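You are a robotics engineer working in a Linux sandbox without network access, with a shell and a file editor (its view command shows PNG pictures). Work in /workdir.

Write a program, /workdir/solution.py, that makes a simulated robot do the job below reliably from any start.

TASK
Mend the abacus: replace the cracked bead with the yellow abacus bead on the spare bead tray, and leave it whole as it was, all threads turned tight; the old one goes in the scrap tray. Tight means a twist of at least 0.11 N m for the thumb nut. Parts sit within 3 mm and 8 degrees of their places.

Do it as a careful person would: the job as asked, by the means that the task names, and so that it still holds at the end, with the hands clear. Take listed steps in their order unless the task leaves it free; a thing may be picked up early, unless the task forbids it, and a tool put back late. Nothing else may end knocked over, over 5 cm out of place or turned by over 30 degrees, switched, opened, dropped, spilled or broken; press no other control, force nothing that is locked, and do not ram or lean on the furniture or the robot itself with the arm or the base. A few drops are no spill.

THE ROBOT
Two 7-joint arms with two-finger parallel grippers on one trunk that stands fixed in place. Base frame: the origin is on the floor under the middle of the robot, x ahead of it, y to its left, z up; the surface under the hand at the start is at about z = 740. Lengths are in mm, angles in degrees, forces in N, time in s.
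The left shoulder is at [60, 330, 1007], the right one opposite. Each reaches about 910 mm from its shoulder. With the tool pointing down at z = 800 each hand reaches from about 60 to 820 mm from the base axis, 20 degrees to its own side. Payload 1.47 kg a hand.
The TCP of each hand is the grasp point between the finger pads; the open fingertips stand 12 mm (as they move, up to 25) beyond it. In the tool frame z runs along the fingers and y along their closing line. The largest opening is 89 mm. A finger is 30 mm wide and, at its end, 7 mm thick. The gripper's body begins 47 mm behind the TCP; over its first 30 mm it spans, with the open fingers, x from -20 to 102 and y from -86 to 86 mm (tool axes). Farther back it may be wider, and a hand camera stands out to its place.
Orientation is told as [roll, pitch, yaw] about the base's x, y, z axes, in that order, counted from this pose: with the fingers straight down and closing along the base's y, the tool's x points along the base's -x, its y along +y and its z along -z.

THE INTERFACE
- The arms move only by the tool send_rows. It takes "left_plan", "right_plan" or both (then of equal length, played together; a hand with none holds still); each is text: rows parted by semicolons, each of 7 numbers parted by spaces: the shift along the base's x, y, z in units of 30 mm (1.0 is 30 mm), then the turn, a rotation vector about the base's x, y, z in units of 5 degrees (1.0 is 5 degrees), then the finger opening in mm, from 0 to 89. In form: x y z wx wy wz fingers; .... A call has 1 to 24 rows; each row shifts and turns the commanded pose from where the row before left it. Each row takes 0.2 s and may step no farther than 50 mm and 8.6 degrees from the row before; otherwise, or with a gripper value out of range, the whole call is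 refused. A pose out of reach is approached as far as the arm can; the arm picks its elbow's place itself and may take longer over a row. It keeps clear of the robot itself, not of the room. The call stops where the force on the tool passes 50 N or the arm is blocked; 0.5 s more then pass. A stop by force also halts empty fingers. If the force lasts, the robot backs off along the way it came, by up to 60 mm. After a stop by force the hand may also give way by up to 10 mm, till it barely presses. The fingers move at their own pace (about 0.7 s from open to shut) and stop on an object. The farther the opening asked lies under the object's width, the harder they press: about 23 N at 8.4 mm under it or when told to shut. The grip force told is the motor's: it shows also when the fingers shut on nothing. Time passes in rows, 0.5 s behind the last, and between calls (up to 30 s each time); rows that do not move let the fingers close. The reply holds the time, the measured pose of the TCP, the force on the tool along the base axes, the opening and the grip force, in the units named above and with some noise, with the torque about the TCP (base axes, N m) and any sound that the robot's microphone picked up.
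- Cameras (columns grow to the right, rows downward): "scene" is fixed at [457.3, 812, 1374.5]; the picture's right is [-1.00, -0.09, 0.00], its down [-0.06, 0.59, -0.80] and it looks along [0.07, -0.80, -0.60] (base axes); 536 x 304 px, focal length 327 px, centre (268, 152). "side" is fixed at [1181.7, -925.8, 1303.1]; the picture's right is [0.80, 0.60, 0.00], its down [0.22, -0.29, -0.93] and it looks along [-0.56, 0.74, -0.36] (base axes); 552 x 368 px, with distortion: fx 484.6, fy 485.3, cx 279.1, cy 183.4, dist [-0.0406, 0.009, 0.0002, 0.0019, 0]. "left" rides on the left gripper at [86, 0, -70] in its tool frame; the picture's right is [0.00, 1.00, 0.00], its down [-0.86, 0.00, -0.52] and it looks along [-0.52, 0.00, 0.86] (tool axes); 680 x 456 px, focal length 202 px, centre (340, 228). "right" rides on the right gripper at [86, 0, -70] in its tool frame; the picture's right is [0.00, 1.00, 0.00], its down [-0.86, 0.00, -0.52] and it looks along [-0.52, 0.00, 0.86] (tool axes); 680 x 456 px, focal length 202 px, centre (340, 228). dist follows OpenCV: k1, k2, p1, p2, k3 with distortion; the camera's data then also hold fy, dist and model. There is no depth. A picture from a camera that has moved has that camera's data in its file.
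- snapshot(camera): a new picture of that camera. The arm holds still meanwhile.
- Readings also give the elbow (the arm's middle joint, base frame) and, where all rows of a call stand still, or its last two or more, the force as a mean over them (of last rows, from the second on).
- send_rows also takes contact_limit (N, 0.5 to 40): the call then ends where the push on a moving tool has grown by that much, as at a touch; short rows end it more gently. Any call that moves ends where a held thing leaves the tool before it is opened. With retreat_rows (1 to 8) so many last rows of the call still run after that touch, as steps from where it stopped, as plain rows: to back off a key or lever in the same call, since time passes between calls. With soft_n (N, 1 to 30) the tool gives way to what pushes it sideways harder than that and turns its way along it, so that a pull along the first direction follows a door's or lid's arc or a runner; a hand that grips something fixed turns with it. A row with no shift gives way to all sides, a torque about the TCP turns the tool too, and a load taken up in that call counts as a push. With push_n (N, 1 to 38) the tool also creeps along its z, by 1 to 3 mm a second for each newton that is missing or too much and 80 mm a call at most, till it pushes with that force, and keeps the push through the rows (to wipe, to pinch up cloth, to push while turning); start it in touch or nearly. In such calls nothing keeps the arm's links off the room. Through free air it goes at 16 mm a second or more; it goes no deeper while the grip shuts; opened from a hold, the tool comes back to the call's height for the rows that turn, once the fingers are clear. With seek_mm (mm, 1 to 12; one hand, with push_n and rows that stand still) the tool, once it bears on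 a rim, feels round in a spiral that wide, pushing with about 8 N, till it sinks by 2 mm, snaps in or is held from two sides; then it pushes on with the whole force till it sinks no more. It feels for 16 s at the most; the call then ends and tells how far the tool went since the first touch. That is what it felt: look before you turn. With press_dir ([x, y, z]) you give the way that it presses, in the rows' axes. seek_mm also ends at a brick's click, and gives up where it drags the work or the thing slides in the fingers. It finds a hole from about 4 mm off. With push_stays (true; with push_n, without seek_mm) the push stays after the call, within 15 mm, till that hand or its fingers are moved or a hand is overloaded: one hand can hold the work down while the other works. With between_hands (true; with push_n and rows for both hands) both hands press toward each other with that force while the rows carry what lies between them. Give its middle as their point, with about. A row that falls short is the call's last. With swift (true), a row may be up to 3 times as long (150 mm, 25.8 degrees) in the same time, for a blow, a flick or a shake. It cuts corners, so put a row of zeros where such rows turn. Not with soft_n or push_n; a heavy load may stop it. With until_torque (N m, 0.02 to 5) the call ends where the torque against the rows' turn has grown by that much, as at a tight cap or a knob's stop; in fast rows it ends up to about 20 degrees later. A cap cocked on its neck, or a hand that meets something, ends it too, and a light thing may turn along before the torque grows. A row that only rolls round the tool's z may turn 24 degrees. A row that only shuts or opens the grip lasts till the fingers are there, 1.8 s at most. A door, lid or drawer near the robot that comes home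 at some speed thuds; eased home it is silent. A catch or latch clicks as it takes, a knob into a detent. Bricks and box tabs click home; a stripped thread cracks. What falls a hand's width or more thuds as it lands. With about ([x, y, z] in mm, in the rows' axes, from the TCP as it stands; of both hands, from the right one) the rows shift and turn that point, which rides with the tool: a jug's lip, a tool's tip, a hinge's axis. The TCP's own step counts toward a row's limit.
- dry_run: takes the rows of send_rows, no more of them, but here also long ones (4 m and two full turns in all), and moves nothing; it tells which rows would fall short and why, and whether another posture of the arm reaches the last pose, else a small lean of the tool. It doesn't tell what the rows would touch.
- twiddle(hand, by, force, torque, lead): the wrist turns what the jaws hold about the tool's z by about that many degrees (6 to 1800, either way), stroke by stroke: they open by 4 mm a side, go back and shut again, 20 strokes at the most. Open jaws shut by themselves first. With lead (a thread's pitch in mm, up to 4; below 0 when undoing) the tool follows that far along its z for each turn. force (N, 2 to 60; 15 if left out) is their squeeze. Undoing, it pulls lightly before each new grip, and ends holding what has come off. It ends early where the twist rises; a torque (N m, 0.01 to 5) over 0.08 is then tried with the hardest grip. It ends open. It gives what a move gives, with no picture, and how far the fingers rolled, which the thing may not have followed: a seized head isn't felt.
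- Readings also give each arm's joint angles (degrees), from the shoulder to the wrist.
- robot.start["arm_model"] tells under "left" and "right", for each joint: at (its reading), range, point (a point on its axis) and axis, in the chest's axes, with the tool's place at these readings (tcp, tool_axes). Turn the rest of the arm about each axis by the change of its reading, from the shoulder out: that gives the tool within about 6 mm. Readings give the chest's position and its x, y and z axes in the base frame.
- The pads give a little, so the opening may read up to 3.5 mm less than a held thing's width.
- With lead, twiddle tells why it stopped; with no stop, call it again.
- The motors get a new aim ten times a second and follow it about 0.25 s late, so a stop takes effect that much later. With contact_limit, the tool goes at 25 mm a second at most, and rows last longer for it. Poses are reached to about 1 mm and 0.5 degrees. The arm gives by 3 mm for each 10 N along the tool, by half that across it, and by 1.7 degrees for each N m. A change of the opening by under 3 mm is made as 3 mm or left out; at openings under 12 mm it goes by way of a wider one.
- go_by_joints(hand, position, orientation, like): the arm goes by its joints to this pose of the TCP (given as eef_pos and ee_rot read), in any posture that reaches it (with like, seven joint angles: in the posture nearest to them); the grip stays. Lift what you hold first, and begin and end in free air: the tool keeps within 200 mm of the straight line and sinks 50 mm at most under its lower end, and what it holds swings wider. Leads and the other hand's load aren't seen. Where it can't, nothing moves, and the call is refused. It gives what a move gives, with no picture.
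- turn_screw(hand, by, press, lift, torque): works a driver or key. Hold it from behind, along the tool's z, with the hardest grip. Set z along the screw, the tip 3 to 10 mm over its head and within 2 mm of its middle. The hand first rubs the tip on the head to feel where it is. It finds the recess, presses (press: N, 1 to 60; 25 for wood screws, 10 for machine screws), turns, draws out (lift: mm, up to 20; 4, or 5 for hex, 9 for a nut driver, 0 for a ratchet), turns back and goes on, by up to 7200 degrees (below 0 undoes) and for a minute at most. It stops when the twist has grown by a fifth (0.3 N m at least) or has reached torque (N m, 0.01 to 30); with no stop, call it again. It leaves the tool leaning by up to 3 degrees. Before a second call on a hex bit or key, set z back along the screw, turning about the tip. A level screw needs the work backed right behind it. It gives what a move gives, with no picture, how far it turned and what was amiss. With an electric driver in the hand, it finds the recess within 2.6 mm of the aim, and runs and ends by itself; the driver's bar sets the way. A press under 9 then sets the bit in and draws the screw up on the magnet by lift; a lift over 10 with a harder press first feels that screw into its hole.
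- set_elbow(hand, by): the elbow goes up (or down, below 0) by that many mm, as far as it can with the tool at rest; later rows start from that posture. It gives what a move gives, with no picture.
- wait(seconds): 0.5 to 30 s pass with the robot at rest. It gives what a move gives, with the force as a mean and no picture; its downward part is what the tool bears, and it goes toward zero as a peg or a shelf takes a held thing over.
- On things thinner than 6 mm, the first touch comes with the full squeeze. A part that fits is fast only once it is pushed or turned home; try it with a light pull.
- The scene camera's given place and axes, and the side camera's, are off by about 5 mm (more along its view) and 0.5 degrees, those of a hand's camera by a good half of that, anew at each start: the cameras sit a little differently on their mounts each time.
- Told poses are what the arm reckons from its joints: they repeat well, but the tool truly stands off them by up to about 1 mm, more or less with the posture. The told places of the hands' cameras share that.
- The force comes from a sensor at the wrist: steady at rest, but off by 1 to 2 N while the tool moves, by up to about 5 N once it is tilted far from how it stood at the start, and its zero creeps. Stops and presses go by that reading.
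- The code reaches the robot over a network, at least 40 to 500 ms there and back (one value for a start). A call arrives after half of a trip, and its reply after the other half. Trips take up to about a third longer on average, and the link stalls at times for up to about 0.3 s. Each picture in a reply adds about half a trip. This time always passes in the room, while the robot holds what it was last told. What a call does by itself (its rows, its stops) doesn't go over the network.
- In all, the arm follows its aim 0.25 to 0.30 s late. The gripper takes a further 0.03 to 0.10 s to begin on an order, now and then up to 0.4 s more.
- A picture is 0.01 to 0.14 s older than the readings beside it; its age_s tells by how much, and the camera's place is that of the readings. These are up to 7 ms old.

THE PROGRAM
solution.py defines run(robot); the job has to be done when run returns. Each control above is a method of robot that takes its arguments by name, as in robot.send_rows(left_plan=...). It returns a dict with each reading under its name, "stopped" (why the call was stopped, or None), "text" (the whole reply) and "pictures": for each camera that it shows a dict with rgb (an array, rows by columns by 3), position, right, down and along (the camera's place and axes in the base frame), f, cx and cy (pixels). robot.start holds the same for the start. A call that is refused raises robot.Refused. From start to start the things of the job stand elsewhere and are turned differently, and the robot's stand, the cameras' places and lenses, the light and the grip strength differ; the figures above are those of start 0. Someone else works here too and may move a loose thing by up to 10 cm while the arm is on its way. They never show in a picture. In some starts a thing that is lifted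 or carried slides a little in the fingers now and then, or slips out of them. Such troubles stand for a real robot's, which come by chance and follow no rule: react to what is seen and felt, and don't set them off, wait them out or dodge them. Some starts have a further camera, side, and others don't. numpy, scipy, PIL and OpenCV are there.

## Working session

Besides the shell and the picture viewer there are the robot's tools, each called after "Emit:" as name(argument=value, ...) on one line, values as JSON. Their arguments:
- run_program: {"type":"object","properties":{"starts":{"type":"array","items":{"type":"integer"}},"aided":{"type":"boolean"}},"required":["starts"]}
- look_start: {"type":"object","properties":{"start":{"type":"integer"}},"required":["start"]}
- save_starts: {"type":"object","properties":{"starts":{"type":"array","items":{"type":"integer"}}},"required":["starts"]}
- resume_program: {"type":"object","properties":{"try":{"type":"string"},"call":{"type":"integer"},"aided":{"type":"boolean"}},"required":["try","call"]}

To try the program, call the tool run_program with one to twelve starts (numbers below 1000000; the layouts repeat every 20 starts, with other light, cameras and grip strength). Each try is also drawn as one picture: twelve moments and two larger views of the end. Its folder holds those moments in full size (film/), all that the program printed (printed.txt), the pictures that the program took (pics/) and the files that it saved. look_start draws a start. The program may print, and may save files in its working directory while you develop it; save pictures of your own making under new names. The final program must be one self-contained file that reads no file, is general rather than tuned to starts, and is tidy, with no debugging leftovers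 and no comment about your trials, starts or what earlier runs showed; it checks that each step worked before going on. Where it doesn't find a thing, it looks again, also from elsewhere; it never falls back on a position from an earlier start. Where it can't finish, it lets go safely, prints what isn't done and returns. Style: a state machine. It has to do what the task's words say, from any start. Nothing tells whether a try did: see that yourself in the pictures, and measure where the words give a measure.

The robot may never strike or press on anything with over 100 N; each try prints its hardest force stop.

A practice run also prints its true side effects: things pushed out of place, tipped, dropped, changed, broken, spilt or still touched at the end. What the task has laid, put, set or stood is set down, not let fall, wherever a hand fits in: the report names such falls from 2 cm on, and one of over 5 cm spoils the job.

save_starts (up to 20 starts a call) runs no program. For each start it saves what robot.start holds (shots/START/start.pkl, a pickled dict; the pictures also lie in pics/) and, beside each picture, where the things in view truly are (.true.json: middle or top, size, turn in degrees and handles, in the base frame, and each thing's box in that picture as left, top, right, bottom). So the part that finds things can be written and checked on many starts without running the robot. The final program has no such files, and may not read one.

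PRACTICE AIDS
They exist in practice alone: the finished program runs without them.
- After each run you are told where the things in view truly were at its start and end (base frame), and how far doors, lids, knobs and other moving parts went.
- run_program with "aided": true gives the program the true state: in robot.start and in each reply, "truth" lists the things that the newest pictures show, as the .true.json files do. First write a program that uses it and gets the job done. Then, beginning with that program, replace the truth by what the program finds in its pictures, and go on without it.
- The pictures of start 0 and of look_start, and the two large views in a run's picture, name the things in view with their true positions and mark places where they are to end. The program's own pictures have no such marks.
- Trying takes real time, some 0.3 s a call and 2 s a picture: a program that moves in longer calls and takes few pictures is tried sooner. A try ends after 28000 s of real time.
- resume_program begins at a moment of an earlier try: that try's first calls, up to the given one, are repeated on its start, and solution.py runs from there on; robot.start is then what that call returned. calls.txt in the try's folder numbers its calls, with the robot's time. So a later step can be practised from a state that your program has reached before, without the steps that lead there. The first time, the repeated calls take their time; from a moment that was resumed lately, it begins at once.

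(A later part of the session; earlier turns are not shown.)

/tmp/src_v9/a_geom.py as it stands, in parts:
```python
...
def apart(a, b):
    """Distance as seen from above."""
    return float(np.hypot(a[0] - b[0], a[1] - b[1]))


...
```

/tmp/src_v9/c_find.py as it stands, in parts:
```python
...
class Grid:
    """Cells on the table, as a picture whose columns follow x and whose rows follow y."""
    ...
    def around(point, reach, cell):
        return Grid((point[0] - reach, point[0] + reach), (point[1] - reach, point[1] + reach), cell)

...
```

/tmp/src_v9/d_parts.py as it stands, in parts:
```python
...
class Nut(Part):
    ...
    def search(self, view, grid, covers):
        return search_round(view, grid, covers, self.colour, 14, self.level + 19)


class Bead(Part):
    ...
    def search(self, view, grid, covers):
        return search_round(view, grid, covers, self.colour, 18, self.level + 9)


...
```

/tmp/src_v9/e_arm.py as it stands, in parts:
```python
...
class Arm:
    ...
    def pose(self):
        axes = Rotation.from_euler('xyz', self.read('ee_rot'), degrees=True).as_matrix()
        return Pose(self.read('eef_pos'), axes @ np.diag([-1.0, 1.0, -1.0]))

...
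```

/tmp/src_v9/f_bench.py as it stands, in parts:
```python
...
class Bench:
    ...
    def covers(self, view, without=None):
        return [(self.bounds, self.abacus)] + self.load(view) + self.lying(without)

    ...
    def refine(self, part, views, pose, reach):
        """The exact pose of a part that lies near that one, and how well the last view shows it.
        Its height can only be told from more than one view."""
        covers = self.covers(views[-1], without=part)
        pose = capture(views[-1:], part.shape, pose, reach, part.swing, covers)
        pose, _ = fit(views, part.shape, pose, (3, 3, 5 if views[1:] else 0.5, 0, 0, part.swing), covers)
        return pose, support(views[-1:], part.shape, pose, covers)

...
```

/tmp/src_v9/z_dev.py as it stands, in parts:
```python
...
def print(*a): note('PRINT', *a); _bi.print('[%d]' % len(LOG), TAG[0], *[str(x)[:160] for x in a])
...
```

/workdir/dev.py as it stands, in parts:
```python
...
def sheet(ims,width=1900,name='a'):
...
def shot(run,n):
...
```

Emit:
run_program(starts=[113,115,133,135,153,155,173,175,193,195,213,215])

```text
start 113: the program ran to its end; ended at 801 s after 542 calls; force stops 0; side effects: none; picture: runs/029_start113/film.png
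truly, at the start (base frame, mm): abacus base middle [627.0, -65.0, 830.0], turned -62.0 degrees; blue abacus bead middle [603.0, -21.0, 773.0], turned -62.0 degrees; blue abacus bead middle [603.0, -21.0, 791.0], turned -62.0 degrees; blue abacus bead middle [603.0, -21.0, 809.0], turned -62.0 degrees; blue abacus bead middle [603.0, -21.0, 827.0], turned -62.0 degrees; yellow abacus bead middle [627.0, -65.0, 773.0], turned -62.0 degrees; yellow abacus bead middle [627.0, -65.0, 791.0], turned -62.0 degrees; yellow abacus bead middle [627.0, -65.0, 809.0], turned -62.0 degrees; yellow abacus bead middle [701.0, 299.0, 753.0], turned -97.0 degrees; green abacus bead middle [650.0, -109.0, 773.0], turned -62.0 degrees; green abacus bead middle [650.0, -109.0, 791.0], turned -62.0 degrees; green abacus bead middle [650.0, -109.0, 809.0], turned -62.0 degrees; green abacus bead middle [650.0, -109.0, 827.0], turned -62.0 degrees; abacus beam middle [627.0, -65.0, 860.0], turned -62.0 degrees; red abacus bead middle [603.0, -21.0, 875.0], turned -62.0 degrees; red abacus bead middle [627.0, -65.0, 875.0], turned -62.0 degrees
truly, at the end (base frame, mm): abacus base middle [627.0, -65.0, 830.0], turned -62.0 degrees; blue abacus bead middle [604.0, -21.0, 773.0], turned -62.0 degrees; blue abacus bead middle [604.0, -21.0, 791.0], turned -62.0 degrees; blue abacus bead middle [604.0, -21.0, 809.0], turned -62.0 degrees; blue abacus bead middle [604.0, -21.0, 827.0], turned -62.0 degrees; yellow abacus bead middle [628.0, -65.0, 773.0], turned -62.0 degrees; yellow abacus bead middle [628.0, -65.0, 791.0], turned -62.0 degrees; yellow abacus bead middle [628.0, -65.0, 809.0], turned -62.0 degrees; yellow abacus bead middle [628.0, -66.0, 827.0], turned -70.0 degrees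; green abacus bead middle [651.0, -110.0, 773.0], turned -62.0 degrees; green abacus bead middle [651.0, -110.0, 791.0], turned -62.0 degrees; green abacus bead middle [651.0, -110.0, 809.0], turned -62.0 degrees; green abacus bead middle [651.0, -110.0, 827.0], turned -62.0 degrees; abacus beam middle [628.0, -66.0, 860.0], turned -63.0 degrees; red abacus bead middle [604.0, -21.0, 875.0], turned -63.0 degrees; red abacus bead middle [628.0, -65.0, 875.0], turned -63.0 degrees
[412] pick_up:top rail pick_up: the top rail is no longer there
[542] check:thumb nut The abacus is mended: the spare bead is on, the nut is tight and the cracked bead is in the scrap tray.
calls 542 clock 801.1 wall 2597

start 115: the program ran to its end; ended at 744 s after 522 calls; force stops 0; side effects: none; picture: runs/029_start115/film.png
truly, at the start (base frame, mm): abacus base middle [626.0, -78.0, 830.0], turned -104.0 degrees; blue abacus bead middle [638.0, -30.0, 773.0], turned -104.0 degrees; blue abacus bead middle [638.0, -30.0, 791.0], turned -104.0 degrees; blue abacus bead middle [638.0, -30.0, 809.0], turned -104.0 degrees; blue abacus bead middle [638.0, -30.0, 827.0], turned -104.0 degrees; yellow abacus bead middle [626.0, -78.0, 773.0], turned -104.0 degrees; yellow abacus bead middle [626.0, -78.0, 791.0], turned -104.0 degrees; yellow abacus bead middle [626.0, -78.0, 809.0], turned -104.0 degrees; yellow abacus bead middle [653.0, 146.0, 753.0], turned -95.0 degrees; green abacus bead middle [614.0, -127.0, 773.0], turned -104.0 degrees; green abacus bead middle [614.0, -127.0, 791.0], turned -104.0 degrees; green abacus bead middle [614.0, -127.0, 809.0], turned -104.0 degrees; green abacus bead middle [614.0, -127.0, 827.0], turned -104.0 degrees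; abacus beam middle [626.0, -78.0, 860.0], turned -104.0 degrees; red abacus bead middle [638.0, -30.0, 875.0], turned -104.0 degrees; red abacus bead middle [626.0, -78.0, 875.0], turned -104.0 degrees
truly, at the end (base frame, mm): abacus base middle [623.0, -78.0, 830.0], turned -102.0 degrees; blue abacus bead middle [634.0, -29.0, 773.0], turned -102.0 degrees; blue abacus bead middle [634.0, -29.0, 791.0], turned -102.0 degrees; blue abacus bead middle [634.0, -29.0, 809.0], turned -102.0 degrees; blue abacus bead middle [634.0, -29.0, 827.0], turned -102.0 degrees; yellow abacus bead middle [623.0, -78.0, 773.0], turned -102.0 degrees; yellow abacus bead middle [623.0, -78.0, 791.0], turned -102.0 degrees; yellow abacus bead middle [623.0, -78.0, 809.0], turned -102.0 degrees; yellow abacus bead middle [624.0, -79.0, 827.0], turned -108.0 degrees; green abacus bead middle [613.0, -127.0, 773.0], turned -102.0 degrees; green abacus bead middle [613.0, -127.0, 791.0], turned -102.0 degrees; green abacus bead middle [613.0, -127.0, 809.0], turned -102.0 degrees; green abacus bead middle [612.0, -127.0, 827.0], turned -102.0 degrees; abacus beam middle [624.0, -78.0, 860.0], turned -102.0 degrees; red abacus bead middle [634.0, -29.0, 875.0], turned -103.0 degrees; red abacus bead middle [623.0, -78.0, 875.0], turned -103.0 degrees
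[522] check:thumb nut The abacus is mended: the spare bead is on, the nut is tight and the cracked bead is in the scrap tray.
calls 522 clock 744.4 wall 2504

start 133: the program ran to its end; ended at 972 s after 583 calls; force stops 0; side effects: none; picture: runs/029_start133/film.png
truly, at the start (base frame, mm): abacus base middle [627.0, -65.0, 830.0], turned -62.0 degrees; blue abacus bead middle [603.0, -21.0, 773.0], turned -62.0 degrees; blue abacus bead middle [603.0, -21.0, 791.0], turned -62.0 degrees; blue abacus bead middle [603.0, -21.0, 809.0], turned -62.0 degrees; blue abacus bead middle [603.0, -21.0, 827.0], turned -62.0 degrees; yellow abacus bead middle [627.0, -65.0, 773.0], turned -62.0 degrees; yellow abacus bead middle [627.0, -65.0, 791.0], turned -62.0 degrees; yellow abacus bead middle [627.0, -65.0, 809.0], turned -62.0 degrees; yellow abacus bead middle [700.0, 299.0, 753.0], turned -97.0 degrees; green abacus bead middle [650.0, -109.0, 773.0], turned -62.0 degrees; green abacus bead middle [650.0, -109.0, 791.0], turned -62.0 degrees; green abacus bead middle [650.0, -109.0, 809.0], turned -62.0 degrees; green abacus bead middle [650.0, -109.0, 827.0], turned -62.0 degrees; abacus beam middle [627.0, -65.0, 860.0], turned -62.0 degrees; red abacus bead middle [603.0, -21.0, 875.0], turned -62.0 degrees; red abacus bead middle [627.0, -65.0, 875.0], turned -62.0 degrees
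truly, at the end (base frame, mm): abacus base middle [625.0, -65.0, 830.0], turned -63.0 degrees; blue abacus bead middle [602.0, -20.0, 773.0], turned -63.0 degrees; blue abacus bead middle [602.0, -20.0, 791.0], turned -63.0 degrees; blue abacus bead middle [602.0, -20.0, 809.0], turned -63.0 degrees; blue abacus bead middle [602.0, -20.0, 827.0], turned -63.0 degrees; yellow abacus bead middle [625.0, -65.0, 773.0], turned -63.0 degrees; yellow abacus bead middle [625.0, -65.0, 791.0], turned -63.0 degrees; yellow abacus bead middle [625.0, -64.0, 809.0], turned -63.0 degrees; yellow abacus bead middle [625.0, -65.0, 827.0], turned -71.0 degrees; green abacus bead middle [648.0, -109.0, 773.0], turned -63.0 degrees; green abacus bead middle [648.0, -109.0, 791.0], turned -63.0 degrees; green abacus bead middle [648.0, -109.0, 809.0], turned -63.0 degrees; green abacus bead middle [648.0, -109.0, 827.0], turned -63.0 degrees; abacus beam middle [624.0, -64.0, 860.0], turned -63.0 degrees; red abacus bead middle [602.0, -20.0, 875.0], turned -63.0 degrees; red abacus bead middle [625.0, -64.0, 875.0], turned -63.0 degrees
[235] take_off:cracked bead take_off: the part slipped out of the fingers
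[424] pick_up:top rail pick_up: the top rail is no longer there
[432] pick_up:top rail pick_up: the top rail is no longer there
[438] pick_up:top rail pick_up: the top rail is no longer there
[444] pick_up:top rail pick_up: the top rail is no longer there
[452] pick_up:top rail pick_up: the top rail is no longer there
[583] check:thumb nut The abacus is mended: the spare bead is on, the nut is tight and the cracked bead is in the scrap tray.
calls 583 clock 972.2 wall 2922

start 135: the program ran to its end; ended at 767 s after 516 calls; force stops 0; side effects: none; picture: runs/029_start135/film.png
truly, at the start (base frame, mm): abacus base middle [626.0, -78.0, 830.0], turned -104.0 degrees; blue abacus bead middle [638.0, -30.0, 773.0], turned -104.0 degrees; blue abacus bead middle [638.0, -30.0, 791.0], turned -104.0 degrees; blue abacus bead middle [638.0, -30.0, 809.0], turned -104.0 degrees; blue abacus bead middle [638.0, -30.0, 827.0], turned -104.0 degrees; yellow abacus bead middle [626.0, -78.0, 773.0], turned -104.0 degrees; yellow abacus bead middle [626.0, -78.0, 791.0], turned -104.0 degrees; yellow abacus bead middle [626.0, -78.0, 809.0], turned -104.0 degrees; yellow abacus bead middle [653.0, 146.0, 753.0], turned -95.0 degrees; green abacus bead middle [614.0, -127.0, 773.0], turned -104.0 degrees; green abacus bead middle [614.0, -127.0, 791.0], turned -104.0 degrees; green abacus bead middle [614.0, -127.0, 809.0], turned -104.0 degrees; green abacus bead middle [614.0, -127.0, 827.0], turned -104.0 degrees; abacus beam middle [626.0, -78.0, 860.0], turned -104.0 degrees; red abacus bead middle [638.0, -30.0, 875.0], turned -104.0 degrees; red abacus bead middle [626.0, -78.0, 875.0], turned -104.0 degrees
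truly, at the end (base frame, mm): abacus base middle [623.0, -79.0, 830.0], turned -102.0 degrees; blue abacus bead middle [633.0, -30.0, 773.0], turned -102.0 degrees; blue abacus bead middle [633.0, -30.0, 791.0], turned -102.0 degrees; blue abacus bead middle [633.0, -30.0, 809.0], turned -102.0 degrees; blue abacus bead middle [633.0, -29.0, 827.0], turned -102.0 degrees; yellow abacus bead middle [623.0, -79.0, 773.0], turned -102.0 degrees; yellow abacus bead middle [623.0, -79.0, 791.0], turned -102.0 degrees; yellow abacus bead middle [623.0, -79.0, 809.0], turned -102.0 degrees; yellow abacus bead middle [623.0, -79.0, 827.0], turned -108.0 degrees; green abacus bead middle [613.0, -128.0, 773.0], turned -102.0 degrees; green abacus bead middle [613.0, -128.0, 791.0], turned -102.0 degrees; green abacus bead middle [613.0, -128.0, 809.0], turned -102.0 degrees; green abacus bead middle [612.0, -128.0, 827.0], turned -102.0 degrees; abacus beam middle [623.0, -79.0, 860.0], turned -102.0 degrees; red abacus bead middle [633.0, -30.0, 875.0], turned -101.0 degrees; red abacus bead middle [623.0, -79.0, 875.0], turned -102.0 degrees
[516] check:thumb nut The abacus is mended: the spare bead is on, the nut is tight and the cracked bead is in the scrap tray.
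calls 516 clock 767.2 wall 2539

start 153: the program ran to its end; ended at 791 s after 523 calls; force stops 0; side effects: none; picture: runs/029_start153/film.png
truly, at the start (base frame, mm): abacus base middle [627.0, -65.0, 830.0], turned -62.0 degrees; blue abacus bead middle [603.0, -21.0, 773.0], turned -62.0 degrees; blue abacus bead middle [603.0, -21.0, 791.0], turned -62.0 degrees; blue abacus bead middle [603.0, -21.0, 809.0], turned -62.0 degrees; blue abacus bead middle [603.0, -21.0, 827.0], turned -62.0 degrees; yellow abacus bead middle [627.0, -65.0, 773.0], turned -62.0 degrees; yellow abacus bead middle [627.0, -65.0, 791.0], turned -62.0 degrees; yellow abacus bead middle [627.0, -65.0, 809.0], turned -62.0 degrees; yellow abacus bead middle [701.0, 299.0, 753.0], turned -97.0 degrees; green abacus bead middle [650.0, -109.0, 773.0], turned -62.0 degrees; green abacus bead middle [650.0, -109.0, 791.0], turned -62.0 degrees; green abacus bead middle [650.0, -109.0, 809.0], turned -62.0 degrees; green abacus bead middle [650.0, -109.0, 827.0], turned -62.0 degrees; abacus beam middle [627.0, -65.0, 860.0], turned -62.0 degrees; red abacus bead middle [603.0, -21.0, 875.0], turned -62.0 degrees; red abacus bead middle [627.0, -65.0, 875.0], turned -62.0 degrees
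truly, at the end (base frame, mm): abacus base middle [626.0, -66.0, 830.0], turned -65.0 degrees; blue abacus bead middle [605.0, -21.0, 773.0], turned -65.0 degrees; blue abacus bead middle [605.0, -21.0, 791.0], turned -65.0 degrees; blue abacus bead middle [605.0, -21.0, 809.0], turned -65.0 degrees; blue abacus bead middle [605.0, -20.0, 827.0], turned -65.0 degrees; yellow abacus bead middle [626.0, -66.0, 773.0], turned -65.0 degrees; yellow abacus bead middle [626.0, -66.0, 791.0], turned -65.0 degrees; yellow abacus bead middle [626.0, -66.0, 809.0], turned -65.0 degrees; yellow abacus bead middle [627.0, -66.0, 827.0], turned -73.0 degrees; green abacus bead middle [647.0, -111.0, 773.0], turned -65.0 degrees; green abacus bead middle [647.0, -111.0, 791.0], turned -65.0 degrees; green abacus bead middle [647.0, -111.0, 809.0], turned -65.0 degrees; green abacus bead middle [647.0, -112.0, 827.0], turned -65.0 degrees; abacus beam middle [626.0, -66.0, 860.0], turned -65.0 degrees; red abacus bead middle [605.0, -21.0, 875.0], turned -65.0 degrees; red abacus bead middle [626.0, -66.0, 875.0], turned -65.0 degrees
[523] check:thumb nut The abacus is mended: the spare bead is on, the nut is tight and the cracked bead is in the scrap tray.
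calls 523 clock 791.4 wall 2522

start 155: the program ran to its end; ended at 933 s after 518 calls; force stops 0; side effects: none; picture: runs/029_start155/film.png
truly, at the start (base frame, mm): abacus base middle [626.0, -78.0, 830.0], turned -104.0 degrees; blue abacus bead middle [638.0, -30.0, 773.0], turned -104.0 degrees; blue abacus bead middle [638.0, -30.0, 791.0], turned -104.0 degrees; blue abacus bead middle [638.0, -30.0, 809.0], turned -104.0 degrees; blue abacus bead middle [638.0, -30.0, 827.0], turned -104.0 degrees; yellow abacus bead middle [626.0, -78.0, 773.0], turned -104.0 degrees; yellow abacus bead middle [626.0, -78.0, 791.0], turned -104.0 degrees; yellow abacus bead middle [626.0, -78.0, 809.0], turned -104.0 degrees; yellow abacus bead middle [653.0, 146.0, 753.0], turned -95.0 degrees; green abacus bead middle [614.0, -127.0, 773.0], turned -104.0 degrees; green abacus bead middle [614.0, -127.0, 791.0], turned -104.0 degrees; green abacus bead middle [614.0, -127.0, 809.0], turned -104.0 degrees; green abacus bead middle [614.0, -127.0, 827.0], turned -104.0 degrees; abacus beam middle [626.0, -78.0, 860.0], turned -104.0 degrees; red abacus bead middle [638.0, -30.0, 875.0], turned -104.0 degrees; red abacus bead middle [626.0, -78.0, 875.0], turned -104.0 degrees
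truly, at the end (base frame, mm): abacus base middle [625.0, -78.0, 830.0], turned -103.0 degrees; blue abacus bead middle [636.0, -29.0, 773.0], turned -103.0 degrees; blue abacus bead middle [636.0, -29.0, 791.0], turned -103.0 degrees; blue abacus bead middle [636.0, -29.0, 809.0], turned -103.0 degrees; blue abacus bead middle [636.0, -29.0, 827.0], turned -104.0 degrees; yellow abacus bead middle [625.0, -78.0, 773.0], turned -103.0 degrees; yellow abacus bead middle [625.0, -78.0, 791.0], turned -103.0 degrees; yellow abacus bead middle [625.0, -78.0, 809.0], turned -103.0 degrees; yellow abacus bead middle [625.0, -78.0, 827.0], turned -108.0 degrees; green abacus bead middle [613.0, -126.0, 773.0], turned -103.0 degrees; green abacus bead middle [613.0, -126.0, 791.0], turned -103.0 degrees; green abacus bead middle [613.0, -126.0, 809.0], turned -103.0 degrees; green abacus bead middle [613.0, -127.0, 827.0], turned -103.0 degrees; abacus beam middle [625.0, -77.0, 860.0], turned -103.0 degrees; red abacus bead middle [636.0, -29.0, 875.0], turned -103.0 degrees; red abacus bead middle [625.0, -77.0, 875.0], turned -103.0 degrees
[518] check:thumb nut The abacus is mended: the spare bead is on, the nut is tight and the cracked bead is in the scrap tray.
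calls 518 clock 932.8 wall 2907

start 173: the program ran to its end; ended at 763 s after 520 calls; force stops 0; side effects: none; picture: runs/029_start173/film.png
truly, at the start (base frame, mm): abacus base middle [627.0, -65.0, 830.0], turned -62.0 degrees; blue abacus bead middle [603.0, -21.0, 773.0], turned -62.0 degrees; blue abacus bead middle [603.0, -21.0, 791.0], turned -62.0 degrees; blue abacus bead middle [603.0, -21.0, 809.0], turned -62.0 degrees; blue abacus bead middle [603.0, -21.0, 827.0], turned -62.0 degrees; yellow abacus bead middle [627.0, -65.0, 773.0], turned -62.0 degrees; yellow abacus bead middle [627.0, -65.0, 791.0], turned -62.0 degrees; yellow abacus bead middle [627.0, -65.0, 809.0], turned -62.0 degrees; yellow abacus bead middle [700.0, 299.0, 753.0], turned -97.0 degrees; green abacus bead middle [650.0, -109.0, 773.0], turned -62.0 degrees; green abacus bead middle [650.0, -109.0, 791.0], turned -62.0 degrees; green abacus bead middle [650.0, -109.0, 809.0], turned -62.0 degrees; green abacus bead middle [650.0, -109.0, 827.0], turned -62.0 degrees; abacus beam middle [627.0, -65.0, 860.0], turned -62.0 degrees; red abacus bead middle [603.0, -21.0, 875.0], turned -62.0 degrees; red abacus bead middle [627.0, -65.0, 875.0], turned -62.0 degrees
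truly, at the end (base frame, mm): abacus base middle [623.0, -67.0, 830.0], turned -63.0 degrees; blue abacus bead middle [600.0, -23.0, 773.0], turned -63.0 degrees; blue abacus bead middle [600.0, -23.0, 791.0], turned -63.0 degrees; blue abacus bead middle [600.0, -23.0, 809.0], turned -63.0 degrees; blue abacus bead middle [600.0, -22.0, 827.0], turned -64.0 degrees; yellow abacus bead middle [623.0, -67.0, 773.0], turned -63.0 degrees; yellow abacus bead middle [623.0, -67.0, 791.0], turned -63.0 degrees; yellow abacus bead middle [623.0, -67.0, 809.0], turned -63.0 degrees; yellow abacus bead middle [623.0, -67.0, 827.0], turned -70.0 degrees; green abacus bead middle [645.0, -112.0, 773.0], turned -63.0 degrees; green abacus bead middle [645.0, -112.0, 791.0], turned -63.0 degrees; green abacus bead middle [645.0, -112.0, 809.0], turned -63.0 degrees; green abacus bead middle [645.0, -112.0, 827.0], turned -64.0 degrees; abacus beam middle [623.0, -67.0, 860.0], turned -63.0 degrees; red abacus bead middle [600.0, -22.0, 875.0], turned -63.0 degrees; red abacus bead middle [623.0, -67.0, 875.0], turned -64.0 degrees
[520] check:thumb nut The abacus is mended: the spare bead is on, the nut is tight and the cracked bead is in the scrap tray.
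calls 520 clock 763.3 wall 2521

start 175: the program ran to its end; ended at 805 s after 530 calls; force stops 0; side effects: none; picture: runs/029_start175/film.png
truly, at the start (base frame, mm): abacus base middle [626.0, -79.0, 830.0], turned -104.0 degrees; blue abacus bead middle [638.0, -30.0, 773.0], turned -104.0 degrees; blue abacus bead middle [638.0, -30.0, 791.0], turned -104.0 degrees; blue abacus bead middle [638.0, -30.0, 809.0], turned -104.0 degrees; blue abacus bead middle [638.0, -30.0, 827.0], turned -104.0 degrees; yellow abacus bead middle [626.0, -79.0, 773.0], turned -104.0 degrees; yellow abacus bead middle [626.0, -79.0, 791.0], turned -104.0 degrees; yellow abacus bead middle [626.0, -79.0, 809.0], turned -104.0 degrees; yellow abacus bead middle [653.0, 146.0, 753.0], turned -95.0 degrees; green abacus bead middle [614.0, -127.0, 773.0], turned -104.0 degrees; green abacus bead middle [614.0, -127.0, 791.0], turned -104.0 degrees; green abacus bead middle [614.0, -127.0, 809.0], turned -104.0 degrees; green abacus bead middle [614.0, -127.0, 827.0], turned -104.0 degrees; abacus beam middle [626.0, -79.0, 860.0], turned -104.0 degrees; red abacus bead middle [638.0, -30.0, 875.0], turned -104.0 degrees; red abacus bead middle [626.0, -79.0, 875.0], turned -104.0 degrees
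truly, at the end (base frame, mm): abacus base middle [623.0, -77.0, 830.0], turned -103.0 degrees; blue abacus bead middle [634.0, -28.0, 773.0], turned -102.0 degrees; blue abacus bead middle [634.0, -28.0, 791.0], turned -102.0 degrees; blue abacus bead middle [634.0, -28.0, 809.0], turned -102.0 degrees; blue abacus bead middle [634.0, -28.0, 827.0], turned -103.0 degrees; yellow abacus bead middle [623.0, -77.0, 773.0], turned -102.0 degrees; yellow abacus bead middle [623.0, -77.0, 791.0], turned -102.0 degrees; yellow abacus bead middle [623.0, -77.0, 809.0], turned -102.0 degrees; yellow abacus bead middle [623.0, -77.0, 827.0], turned -107.0 degrees; green abacus bead middle [612.0, -125.0, 773.0], turned -102.0 degrees; green abacus bead middle [612.0, -125.0, 791.0], turned -102.0 degrees; green abacus bead middle [612.0, -125.0, 809.0], turned -102.0 degrees; green abacus bead middle [612.0, -125.0, 827.0], turned -102.0 degrees; abacus beam middle [623.0, -76.0, 860.0], turned -103.0 degrees; red abacus bead middle [634.0, -28.0, 875.0], turned -102.0 degrees; red abacus bead middle [623.0, -76.0, 875.0], turned -102.0 degrees
[530] check:thumb nut The abacus is mended: the spare bead is on, the nut is tight and the cracked bead is in the scrap tray.
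calls 530 clock 805.0 wall 2716

start 193: the program ran to its end; ended at 925 s after 537 calls; force stops 0; side effects: none; picture: runs/029_start193/film.png
truly, at the start (base frame, mm): abacus base middle [627.0, -65.0, 830.0], turned -62.0 degrees; blue abacus bead middle [603.0, -21.0, 773.0], turned -62.0 degrees; blue abacus bead middle [603.0, -21.0, 791.0], turned -62.0 degrees; blue abacus bead middle [603.0, -21.0, 809.0], turned -62.0 degrees; blue abacus bead middle [603.0, -21.0, 827.0], turned -62.0 degrees; yellow abacus bead middle [627.0, -65.0, 773.0], turned -62.0 degrees; yellow abacus bead middle [627.0, -65.0, 791.0], turned -62.0 degrees; yellow abacus bead middle [627.0, -65.0, 809.0], turned -62.0 degrees; yellow abacus bead middle [700.0, 299.0, 753.0], turned -97.0 degrees; green abacus bead middle [650.0, -109.0, 773.0], turned -62.0 degrees; green abacus bead middle [650.0, -109.0, 791.0], turned -62.0 degrees; green abacus bead middle [650.0, -109.0, 809.0], turned -62.0 degrees; green abacus bead middle [650.0, -109.0, 827.0], turned -62.0 degrees; abacus beam middle [627.0, -65.0, 860.0], turned -62.0 degrees; red abacus bead middle [603.0, -21.0, 875.0], turned -62.0 degrees; red abacus bead middle [627.0, -65.0, 875.0], turned -62.0 degrees
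truly, at the end (base frame, mm): abacus base middle [627.0, -65.0, 830.0], turned -62.0 degrees; blue abacus bead middle [604.0, -21.0, 773.0], turned -62.0 degrees; blue abacus bead middle [604.0, -21.0, 791.0], turned -62.0 degrees; blue abacus bead middle [604.0, -21.0, 809.0], turned -62.0 degrees; blue abacus bead middle [604.0, -20.0, 827.0], turned -63.0 degrees; yellow abacus bead middle [627.0, -65.0, 773.0], turned -62.0 degrees; yellow abacus bead middle [627.0, -65.0, 791.0], turned -62.0 degrees; yellow abacus bead middle [627.0, -65.0, 809.0], turned -62.0 degrees; yellow abacus bead middle [627.0, -65.0, 827.0], turned -69.0 degrees; green abacus bead middle [650.0, -109.0, 773.0], turned -63.0 degrees; green abacus bead middle [650.0, -109.0, 791.0], turned -63.0 degrees; green abacus bead middle [650.0, -109.0, 809.0], turned -63.0 degrees; green abacus bead middle [650.0, -109.0, 827.0], turned -63.0 degrees; abacus beam middle [627.0, -65.0, 860.0], turned -62.0 degrees; red abacus bead middle [603.0, -21.0, 875.0], turned -62.0 degrees; red abacus bead middle [626.0, -65.0, 875.0], turned -62.0 degrees
[537] check:thumb nut The abacus is mended: the spare bead is on, the nut is tight and the cracked bead is in the scrap tray.
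calls 537 clock 925.1 wall 3128

start 195: the program ran to its end; ended at 790 s after 545 calls; force stops 0; side effects: none; picture: runs/029_start195/film.png
truly, at the start (base frame, mm): abacus base middle [626.0, -79.0, 830.0], turned -104.0 degrees; blue abacus bead middle [638.0, -30.0, 773.0], turned -104.0 degrees; blue abacus bead middle [638.0, -30.0, 791.0], turned -104.0 degrees; blue abacus bead middle [638.0, -30.0, 809.0], turned -104.0 degrees; blue abacus bead middle [638.0, -30.0, 827.0], turned -104.0 degrees; yellow abacus bead middle [626.0, -79.0, 773.0], turned -104.0 degrees; yellow abacus bead middle [626.0, -79.0, 791.0], turned -104.0 degrees; yellow abacus bead middle [626.0, -79.0, 809.0], turned -104.0 degrees; yellow abacus bead middle [653.0, 146.0, 753.0], turned -95.0 degrees; green abacus bead middle [614.0, -127.0, 773.0], turned -104.0 degrees; green abacus bead middle [614.0, -127.0, 791.0], turned -104.0 degrees; green abacus bead middle [614.0, -127.0, 809.0], turned -104.0 degrees; green abacus bead middle [614.0, -127.0, 827.0], turned -104.0 degrees; abacus beam middle [626.0, -79.0, 860.0], turned -104.0 degrees; red abacus bead middle [638.0, -30.0, 875.0], turned -104.0 degrees; red abacus bead middle [626.0, -79.0, 875.0], turned -104.0 degrees
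truly, at the end (base frame, mm): abacus base middle [623.0, -77.0, 830.0], turned -101.0 degrees; blue abacus bead middle [632.0, -28.0, 773.0], turned -101.0 degrees; blue abacus bead middle [632.0, -28.0, 791.0], turned -101.0 degrees; blue abacus bead middle [632.0, -28.0, 809.0], turned -101.0 degrees; blue abacus bead middle [632.0, -28.0, 827.0], turned -101.0 degrees; yellow abacus bead middle [622.0, -77.0, 773.0], turned -101.0 degrees; yellow abacus bead middle [622.0, -77.0, 791.0], turned -101.0 degrees; yellow abacus bead middle [622.0, -77.0, 809.0], turned -101.0 degrees; yellow abacus bead middle [623.0, -78.0, 827.0], turned -106.0 degrees; green abacus bead middle [614.0, -126.0, 773.0], turned -101.0 degrees; green abacus bead middle [614.0, -126.0, 791.0], turned -101.0 degrees; green abacus bead middle [614.0, -126.0, 809.0], turned -101.0 degrees; green abacus bead middle [614.0, -127.0, 827.0], turned -100.0 degrees; abacus beam middle [623.0, -77.0, 860.0], turned -101.0 degrees; red abacus bead middle [632.0, -28.0, 875.0], turned -101.0 degrees; red abacus bead middle [623.0, -77.0, 875.0], turned -100.0 degrees
[412] pick_up:top rail pick_up: the top rail is no longer there
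[422] pick_up:top rail pick_up: the top rail is no longer there
[545] check:thumb nut The abacus is mended: the spare bead is on, the nut is tight and the cracked bead is in the scrap tray.
calls 545 clock 790.0 wall 2649

start 213: the program ran to its end; ended at 938 s after 548 calls; force stops 0; side effects: none; picture: runs/029_start213/film.png
truly, at the start (base frame, mm): abacus base middle [627.0, -65.0, 830.0], turned -62.0 degrees; blue abacus bead middle [603.0, -21.0, 773.0], turned -62.0 degrees; blue abacus bead middle [603.0, -21.0, 791.0], turned -62.0 degrees; blue abacus bead middle [603.0, -21.0, 809.0], turned -62.0 degrees; blue abacus bead middle [603.0, -21.0, 827.0], turned -62.0 degrees; yellow abacus bead middle [627.0, -65.0, 773.0], turned -62.0 degrees; yellow abacus bead middle [627.0, -65.0, 791.0], turned -62.0 degrees; yellow abacus bead middle [627.0, -65.0, 809.0], turned -62.0 degrees; yellow abacus bead middle [700.0, 299.0, 753.0], turned -97.0 degrees; green abacus bead middle [650.0, -109.0, 773.0], turned -62.0 degrees; green abacus bead middle [650.0, -109.0, 791.0], turned -62.0 degrees; green abacus bead middle [650.0, -109.0, 809.0], turned -62.0 degrees; green abacus bead middle [650.0, -109.0, 827.0], turned -62.0 degrees; abacus beam middle [627.0, -65.0, 860.0], turned -62.0 degrees; red abacus bead middle [603.0, -21.0, 875.0], turned -62.0 degrees; red abacus bead middle [627.0, -65.0, 875.0], turned -62.0 degrees
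truly, at the end (base frame, mm): abacus base middle [626.0, -66.0, 830.0], turned -62.0 degrees; blue abacus bead middle [602.0, -22.0, 773.0], turned -62.0 degrees; blue abacus bead middle [602.0, -22.0, 791.0], turned -62.0 degrees; blue abacus bead middle [602.0, -22.0, 809.0], turned -62.0 degrees; blue abacus bead middle [602.0, -22.0, 827.0], turned -62.0 degrees; yellow abacus bead middle [626.0, -66.0, 773.0], turned -62.0 degrees; yellow abacus bead middle [626.0, -66.0, 791.0], turned -62.0 degrees; yellow abacus bead middle [626.0, -66.0, 809.0], turned -62.0 degrees; yellow abacus bead middle [626.0, -66.0, 827.0], turned -69.0 degrees; green abacus bead middle [649.0, -110.0, 773.0], turned -62.0 degrees; green abacus bead middle [649.0, -111.0, 791.0], turned -62.0 degrees; green abacus bead middle [649.0, -111.0, 809.0], turned -62.0 degrees; green abacus bead middle [649.0, -111.0, 827.0], turned -62.0 degrees; abacus beam middle [625.0, -67.0, 860.0], turned -62.0 degrees; red abacus bead middle [602.0, -23.0, 875.0], turned -63.0 degrees; red abacus bead middle [625.0, -67.0, 875.0], turned -63.0 degrees
[413] put_on:first red bead put_on: the first red bead stopped 47 mm short
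[548] check:thumb nut The abacus is mended: the spare bead is on, the nut is tight and the cracked bead is in the scrap tray.
calls 548 clock 937.6 wall 3254

start 215: the program ran to its end; ended at 828 s after 518 calls; force stops 0; side effects: none; picture: runs/029_start215/film.png
truly, at the start (base frame, mm): abacus base middle [626.0, -78.0, 830.0], turned -104.0 degrees; blue abacus bead middle [638.0, -30.0, 773.0], turned -104.0 degrees; blue abacus bead middle [638.0, -30.0, 791.0], turned -104.0 degrees; blue abacus bead middle [638.0, -30.0, 809.0], turned -104.0 degrees; blue abacus bead middle [638.0, -30.0, 827.0], turned -104.0 degrees; yellow abacus bead middle [626.0, -78.0, 773.0], turned -104.0 degrees; yellow abacus bead middle [626.0, -78.0, 791.0], turned -104.0 degrees; yellow abacus bead middle [626.0, -78.0, 809.0], turned -104.0 degrees; yellow abacus bead middle [653.0, 146.0, 753.0], turned -95.0 degrees; green abacus bead middle [614.0, -127.0, 773.0], turned -104.0 degrees; green abacus bead middle [614.0, -127.0, 791.0], turned -104.0 degrees; green abacus bead middle [614.0, -127.0, 809.0], turned -104.0 degrees; green abacus bead middle [614.0, -127.0, 827.0], turned -104.0 degrees; abacus beam middle [626.0, -78.0, 860.0], turned -104.0 degrees; red abacus bead middle [638.0, -30.0, 875.0], turned -104.0 degrees; red abacus bead middle [626.0, -78.0, 875.0], turned -104.0 degrees
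truly, at the end (base frame, mm): abacus base middle [625.0, -79.0, 830.0], turned -103.0 degrees; blue abacus bead middle [636.0, -30.0, 773.0], turned -103.0 degrees; blue abacus bead middle [636.0, -30.0, 791.0], turned -103.0 degrees; blue abacus bead middle [636.0, -30.0, 809.0], turned -103.0 degrees; blue abacus bead middle [637.0, -30.0, 827.0], turned -103.0 degrees; yellow abacus bead middle [625.0, -79.0, 773.0], turned -103.0 degrees; yellow abacus bead middle [625.0, -79.0, 791.0], turned -103.0 degrees; yellow abacus bead middle [625.0, -79.0, 809.0], turned -103.0 degrees; yellow abacus bead middle [625.0, -79.0, 827.0], turned -109.0 degrees; green abacus bead middle [614.0, -128.0, 773.0], turned -103.0 degrees; green abacus bead middle [614.0, -128.0, 791.0], turned -103.0 degrees; green abacus bead middle [614.0, -128.0, 809.0], turned -103.0 degrees; green abacus bead middle [614.0, -128.0, 827.0], turned -103.0 degrees; abacus beam middle [625.0, -78.0, 860.0], turned -103.0 degrees; red abacus bead middle [637.0, -29.0, 875.0], turned -103.0 degrees; red abacus bead middle [625.0, -78.0, 875.0], turned -103.0 degrees
[518] check:thumb nut The abacus is mended: the spare bead is on, the nut is tight and the cracked bead is in the scrap tray.
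calls 518 clock 827.9 wall 2561
```

```bash
cd /workdir && awk -F'[][ ]' '$2>=418 && $2<=466' runs/029_start133/notes.txt | cut -c1-150; awk -F'[][ ]' '$2>=395 && $2<=432' runs/029_start213/notes.txt | cut -c1-170; python3 - <<'E'
from dev import *
ims=[]
for run,n in (('029_start113',412),('029_start133',424),('029_start133',432),('029_start133',438),('029_start195',412),('029_start195',422)):
    v,b=shot(run,n); im=np.ascontiguousarray(v.raw).copy()[:300,140:540]; im=cv2.resize(im,None,fx=1.6,fy=1.6,interpolation=cv2.INTER_CUBIC); cv2.putText(im,run+' %d'%n,(3,14),0,0.5,(0,0,255),1); ims.append(im)
    p=b.rail; cov=b.covers(v,without=p)
    R=p.search(v,Grid.around(p.pose.p,125,2.0),cov)
    print(run,n,len(R),[ '%.0f:%.2f'%(apart(r.p,p.pose.p),b.refine(p,[v],r,6)[1]) for r in R],'known: %.2f'%b.refine(p,[v],p.pose,6)[1])
sheet(ims,1950)
E
```

```text
[418 692s]    feel False to [602.2 -19.8 902.7] at [602.1 -19.4 903. ] F[ 0.2 -0.4  0. ]
[421 695s]    measure_abacus True [624.4 -63.  739.4] 27.5 s0.77
[421 695s]    height_over_seat ('first red bead', -1.0)
[421 695s] == pick_up:top rail right wall 1845
[424 700s] PRINT pick_up: the top rail is no longer there
[424 700s] == recover:top rail right wall 1852
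[424 700s] == locate:top rail right wall 1852
[427 703s]    refine top rail [ 736.  -365.1  740. ] -74.9 s0.50
[427 703s]    refine top rail [ 694.  -376.4  740. ] -74.9 s0.68
[429 709s]    refine top rail [ 645.7 -389.8  740. ] -74.9 s1.00
[429 709s]    refine top rail [ 596.5 -403.2  740. ] -74.9 s0.73
[429 709s]    refine top rail [ 694.5 -376.7  740. ] -74.9 s0.69
[429 709s]    refine top rail [ 555.5 -414.3  740. ] -74.8 s0.67
[429 709s]    refine top rail [ 736.5 -365.3  740. ] -74.9 s0.53
[429 709s]    refine top rail [ 736.3 -365.4  740. ] -74.9 s0.54
[429 709s]    refine top rail [ 694.  -376.8  740. ] -74.9 s0.70
[429 709s]    refine top rail [ 645.7 -389.8  740. ] -74.9 s1.00
[429 709s] == pick_up:top rail right wall 1868
[432 716s] PRINT pick_up: the top rail is no longer there
[432 716s] == recover:top rail right wall 1877
[432 716s] == locate:top rail right wall 1877
[435 720s]    refine top rail [ 735.6 -365.5  740. ] -75.0 s0.49
[435 720s]    refine top rail [ 694.5 -376.6  740. ] -75.0 s0.68
[435 720s] == pick_up:top rail right wall 1883
[438 725s] PRINT pick_up: the top rail is no longer there
[438 725s] == recover:top rail right wall 1889
[438 725s] == locate:top rail right wall 1889
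[441 729s]    refine top rail [ 736.6 -364.9  740. ] -75.0 s0.51
[441 729s]    refine top rail [ 688.7 -377.8  740. ] -74.9 s0.70
[441 729s] == pick_up:top rail right wall 1895
[444 734s] PRINT pick_up: the top rail is no longer there
[444 734s] == recover:top rail right wall 1901
[444 734s] == locate:top rail right wall 1901
[447 738s]    refine top rail [ 737.1 -364.8  740. ] -75.0 s0.51
[447 738s]    refine top rail [ 694.7 -376.2  740. ] -74.9 s0.68
[449 744s]    refine top rail [ 645.7 -389.7  740. ] -74.9 s0.99
[449 744s]    refine top rail [ 596.5 -403.   740. ] -74.9 s0.71
[449 744s]    refine top rail [ 686.7 -378.7  740. ] -74.9 s0.74
[449 744s]    refine top rail [ 555.2 -414.1  740. ] -74.9 s0.64
[449 744s]    refine top rail [ 737.3 -365.1  740. ] -74.9 s0.51
[449 744s]    refine top rail [ 736.6 -365.3  740. ] -74.9 s0.54
[449 744s]    refine top rail [ 694.6 -376.6  740. ] -74.9 s0.72
[449 744s]    refine top rail [ 645.7 -389.8  740. ] -74.9 s1.00
[449 744s] == pick_up:top rail right wall 1916
[452 752s] PRINT pick_up: the top rail is no longer there
[452 752s] == recover:top rail right wall 1924
[452 752s] == locate:top rail right wall 1924
[457 761s]    refine top rail [ 645.5 -389.9  740. ] -74.9 s1.00
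[457 761s]    refine top rail [ 595.8 -403.3  740. ] -74.9 s0.71
[457 761s]    refine top rail [ 693.5 -376.9  740. ] -74.9 s0.69
[457 761s]    refine top rail [ 555.6 -414.2  740. ] -74.9 s0.67
[457 761s]    refine top rail [ 736.1 -365.5  740. ] -74.9 s0.54
[457 761s]    refine top rail [ 736.8 -365.3  740. ] -75.0 s0.53
[457 761s]    refine top rail [ 694.  -376.8  740. ] -74.9 s0.71
[457 761s]    refine top rail [ 645.5 -389.9  740. ] -74.9 s1.00
[457 761s] == pick_up:top rail right wall 1938
[460 768s]    refine top rail [ 645.9 -389.5  740. ] -75.0 s0.98
[460 768s]    refine top rail [ 597.2 -402.5  740. ] -75.0 s0.75
[460 768s]    refine top rail [ 694.1 -376.5  740. ] -75.0 s0.67
[460 768s]    refine top rail [ 555.4 -413.6  740. ] -75.1 s0.61
[460 768s]    refine top rail [ 735.7 -365.3  740. ] -74.9 s0.61
[463 772s]    refine top rail [ 645.6 -389.5  739.6] -74.9 s0.97
[465 775s]    feel False to [ 645.6 -389.5  774.6] at [ 644.8 -389.4  774.3] F[-0.1 -0.4 -0.4]
[466 778s]    feel True to [ 645.6 -389.5  759.6] at [ 645.  -389.8  763.3] F[-0.4 -0.8  0.1]
[396 682s]    measure_held [ 0.3  0.8 16.7] [ 0.2  0.  -0.4] bite 21 s0.88
[396 682s] == put_on:first red bead right wall 2119
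[400 689s]    measure_held [ 0.3  0.8 16.7] [ 0.2  0.  -0.4] bite 21 s0.39
[400 689s]    measure_abacus True [626.8 -67.3 739.7] 27.7 s0.81
[403 692s]    measure_held [ 5.1  0.7 12.8] [ 0.2  0.  -0.4] bite 25 s0.50
[403 692s]    measure_abacus True [626.5 -67.  740. ] 27.8 s0.88
[405 697s]    feel True to [604.7 -27.7 910.8] at [604.8 -27.5 925.7] F[-0.5  0.  -0.3]
[406 699s]    ease_down EASE at [604.9 -27.3 925.7] rot [  0.3   0.1 -62.7] F[-0.3  0.1  4.2]
[407 700s]    feel True to [604.9 -27.3 910.8] at [604.8 -27.3 925.7] F[-0.7  0.  -0.3]
[408 702s]    ease_down EASE at [604.7 -27.5 925.6] rot [  0.1   0.5 -62.6] F[-1.8 -1.   5.6]
[409 703s]    feel True to [604.7 -27.5 910.8] at [604.7 -27.5 925.6] F[-0.1  0.2 -0.6]
[410 705s]    ease_down EASE at [604.4 -27.8 925.6] rot [  0.1   0.5 -62.6] F[-0.9 -0.3  4.3]
[411 706s]    feel True to [604.4 -27.8 910.8] at [604.3 -27.9 925.6] F[ 0.1  0.3 -0.6]
[412 708s]    ease_down EASE at [603.7 -28.  925.5] rot [  0.2   0.4 -62.6] F[-0.1  0.1  4.1]
[413 710s]    feel True to [603.7 -28.  910.8] at [603.5 -28.2 925.5] F[-0.2  0.1 -0.6]
[413 710s] PRINT put_on: the first red bead stopped 47 mm short
[413 710s] == recover:first red bead right wall 2280
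[414 712s]    feel False to [603.5 -28.2 962. ] at [603.2 -29.  962.4] F[ 0.   0.2 -1.1]
[415 713s] == put_on:first red bead right wall 2290
[418 716s]    measure_held [ 1.1 -0.2 15.6] [ 0.2  0.  -0.4] bite 22 s0.93
[418 716s]    measure_abacus True [626.7 -66.9 739.9] 27.6 s0.80
[421 718s]    measure_held [ 1.1 -0.4 16.8] [ 0.2  0.  -0.4] bite 21 s0.60
[421 718s]    measure_abacus True [626.5 -67.3 739.8] 27.7 s0.85
[423 724s]    feel False to [604.2 -23.8 914.5] at [603.5 -23.4 915.4] F[ 0.1  1.9 -1.1]
[424 726s]    feel False to [604.2 -23.8 886.5] at [604.2 -23.3 886.7] F[ 0.2  1.3 -0.8]
[425 728s]    feel True to [604.2 -23.8 874.5] at [604.1 -23.4 882.4] F[-0.2  0.4 -0.4]
[425 728s]    lower_onto off -0.1406101082989153 F[-0.2  0.4 -0.4]
[427 731s]    feel False to [604.1 -23.4 904.3] at [603.8 -23.7 904.8] F[-0.2  0.2 -1.1]
[430 733s]    measure_abacus True [626.1 -67.2 739.9] 27.7 s0.84
[430 733s]    height_over_seat ('first red bead', 0.5)
[430 733s] == pick_up:top rail right wall 2394
029_start113 412 0 [] known: 1.00
029_start133 424 0 [] known: 0.99
029_start133 432 0 [] known: 0.99
029_start133 438 0 [] known: 0.73
029_start195 412 0 [] known: 0.99
029_start195 422 0 [] known: 0.90
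```

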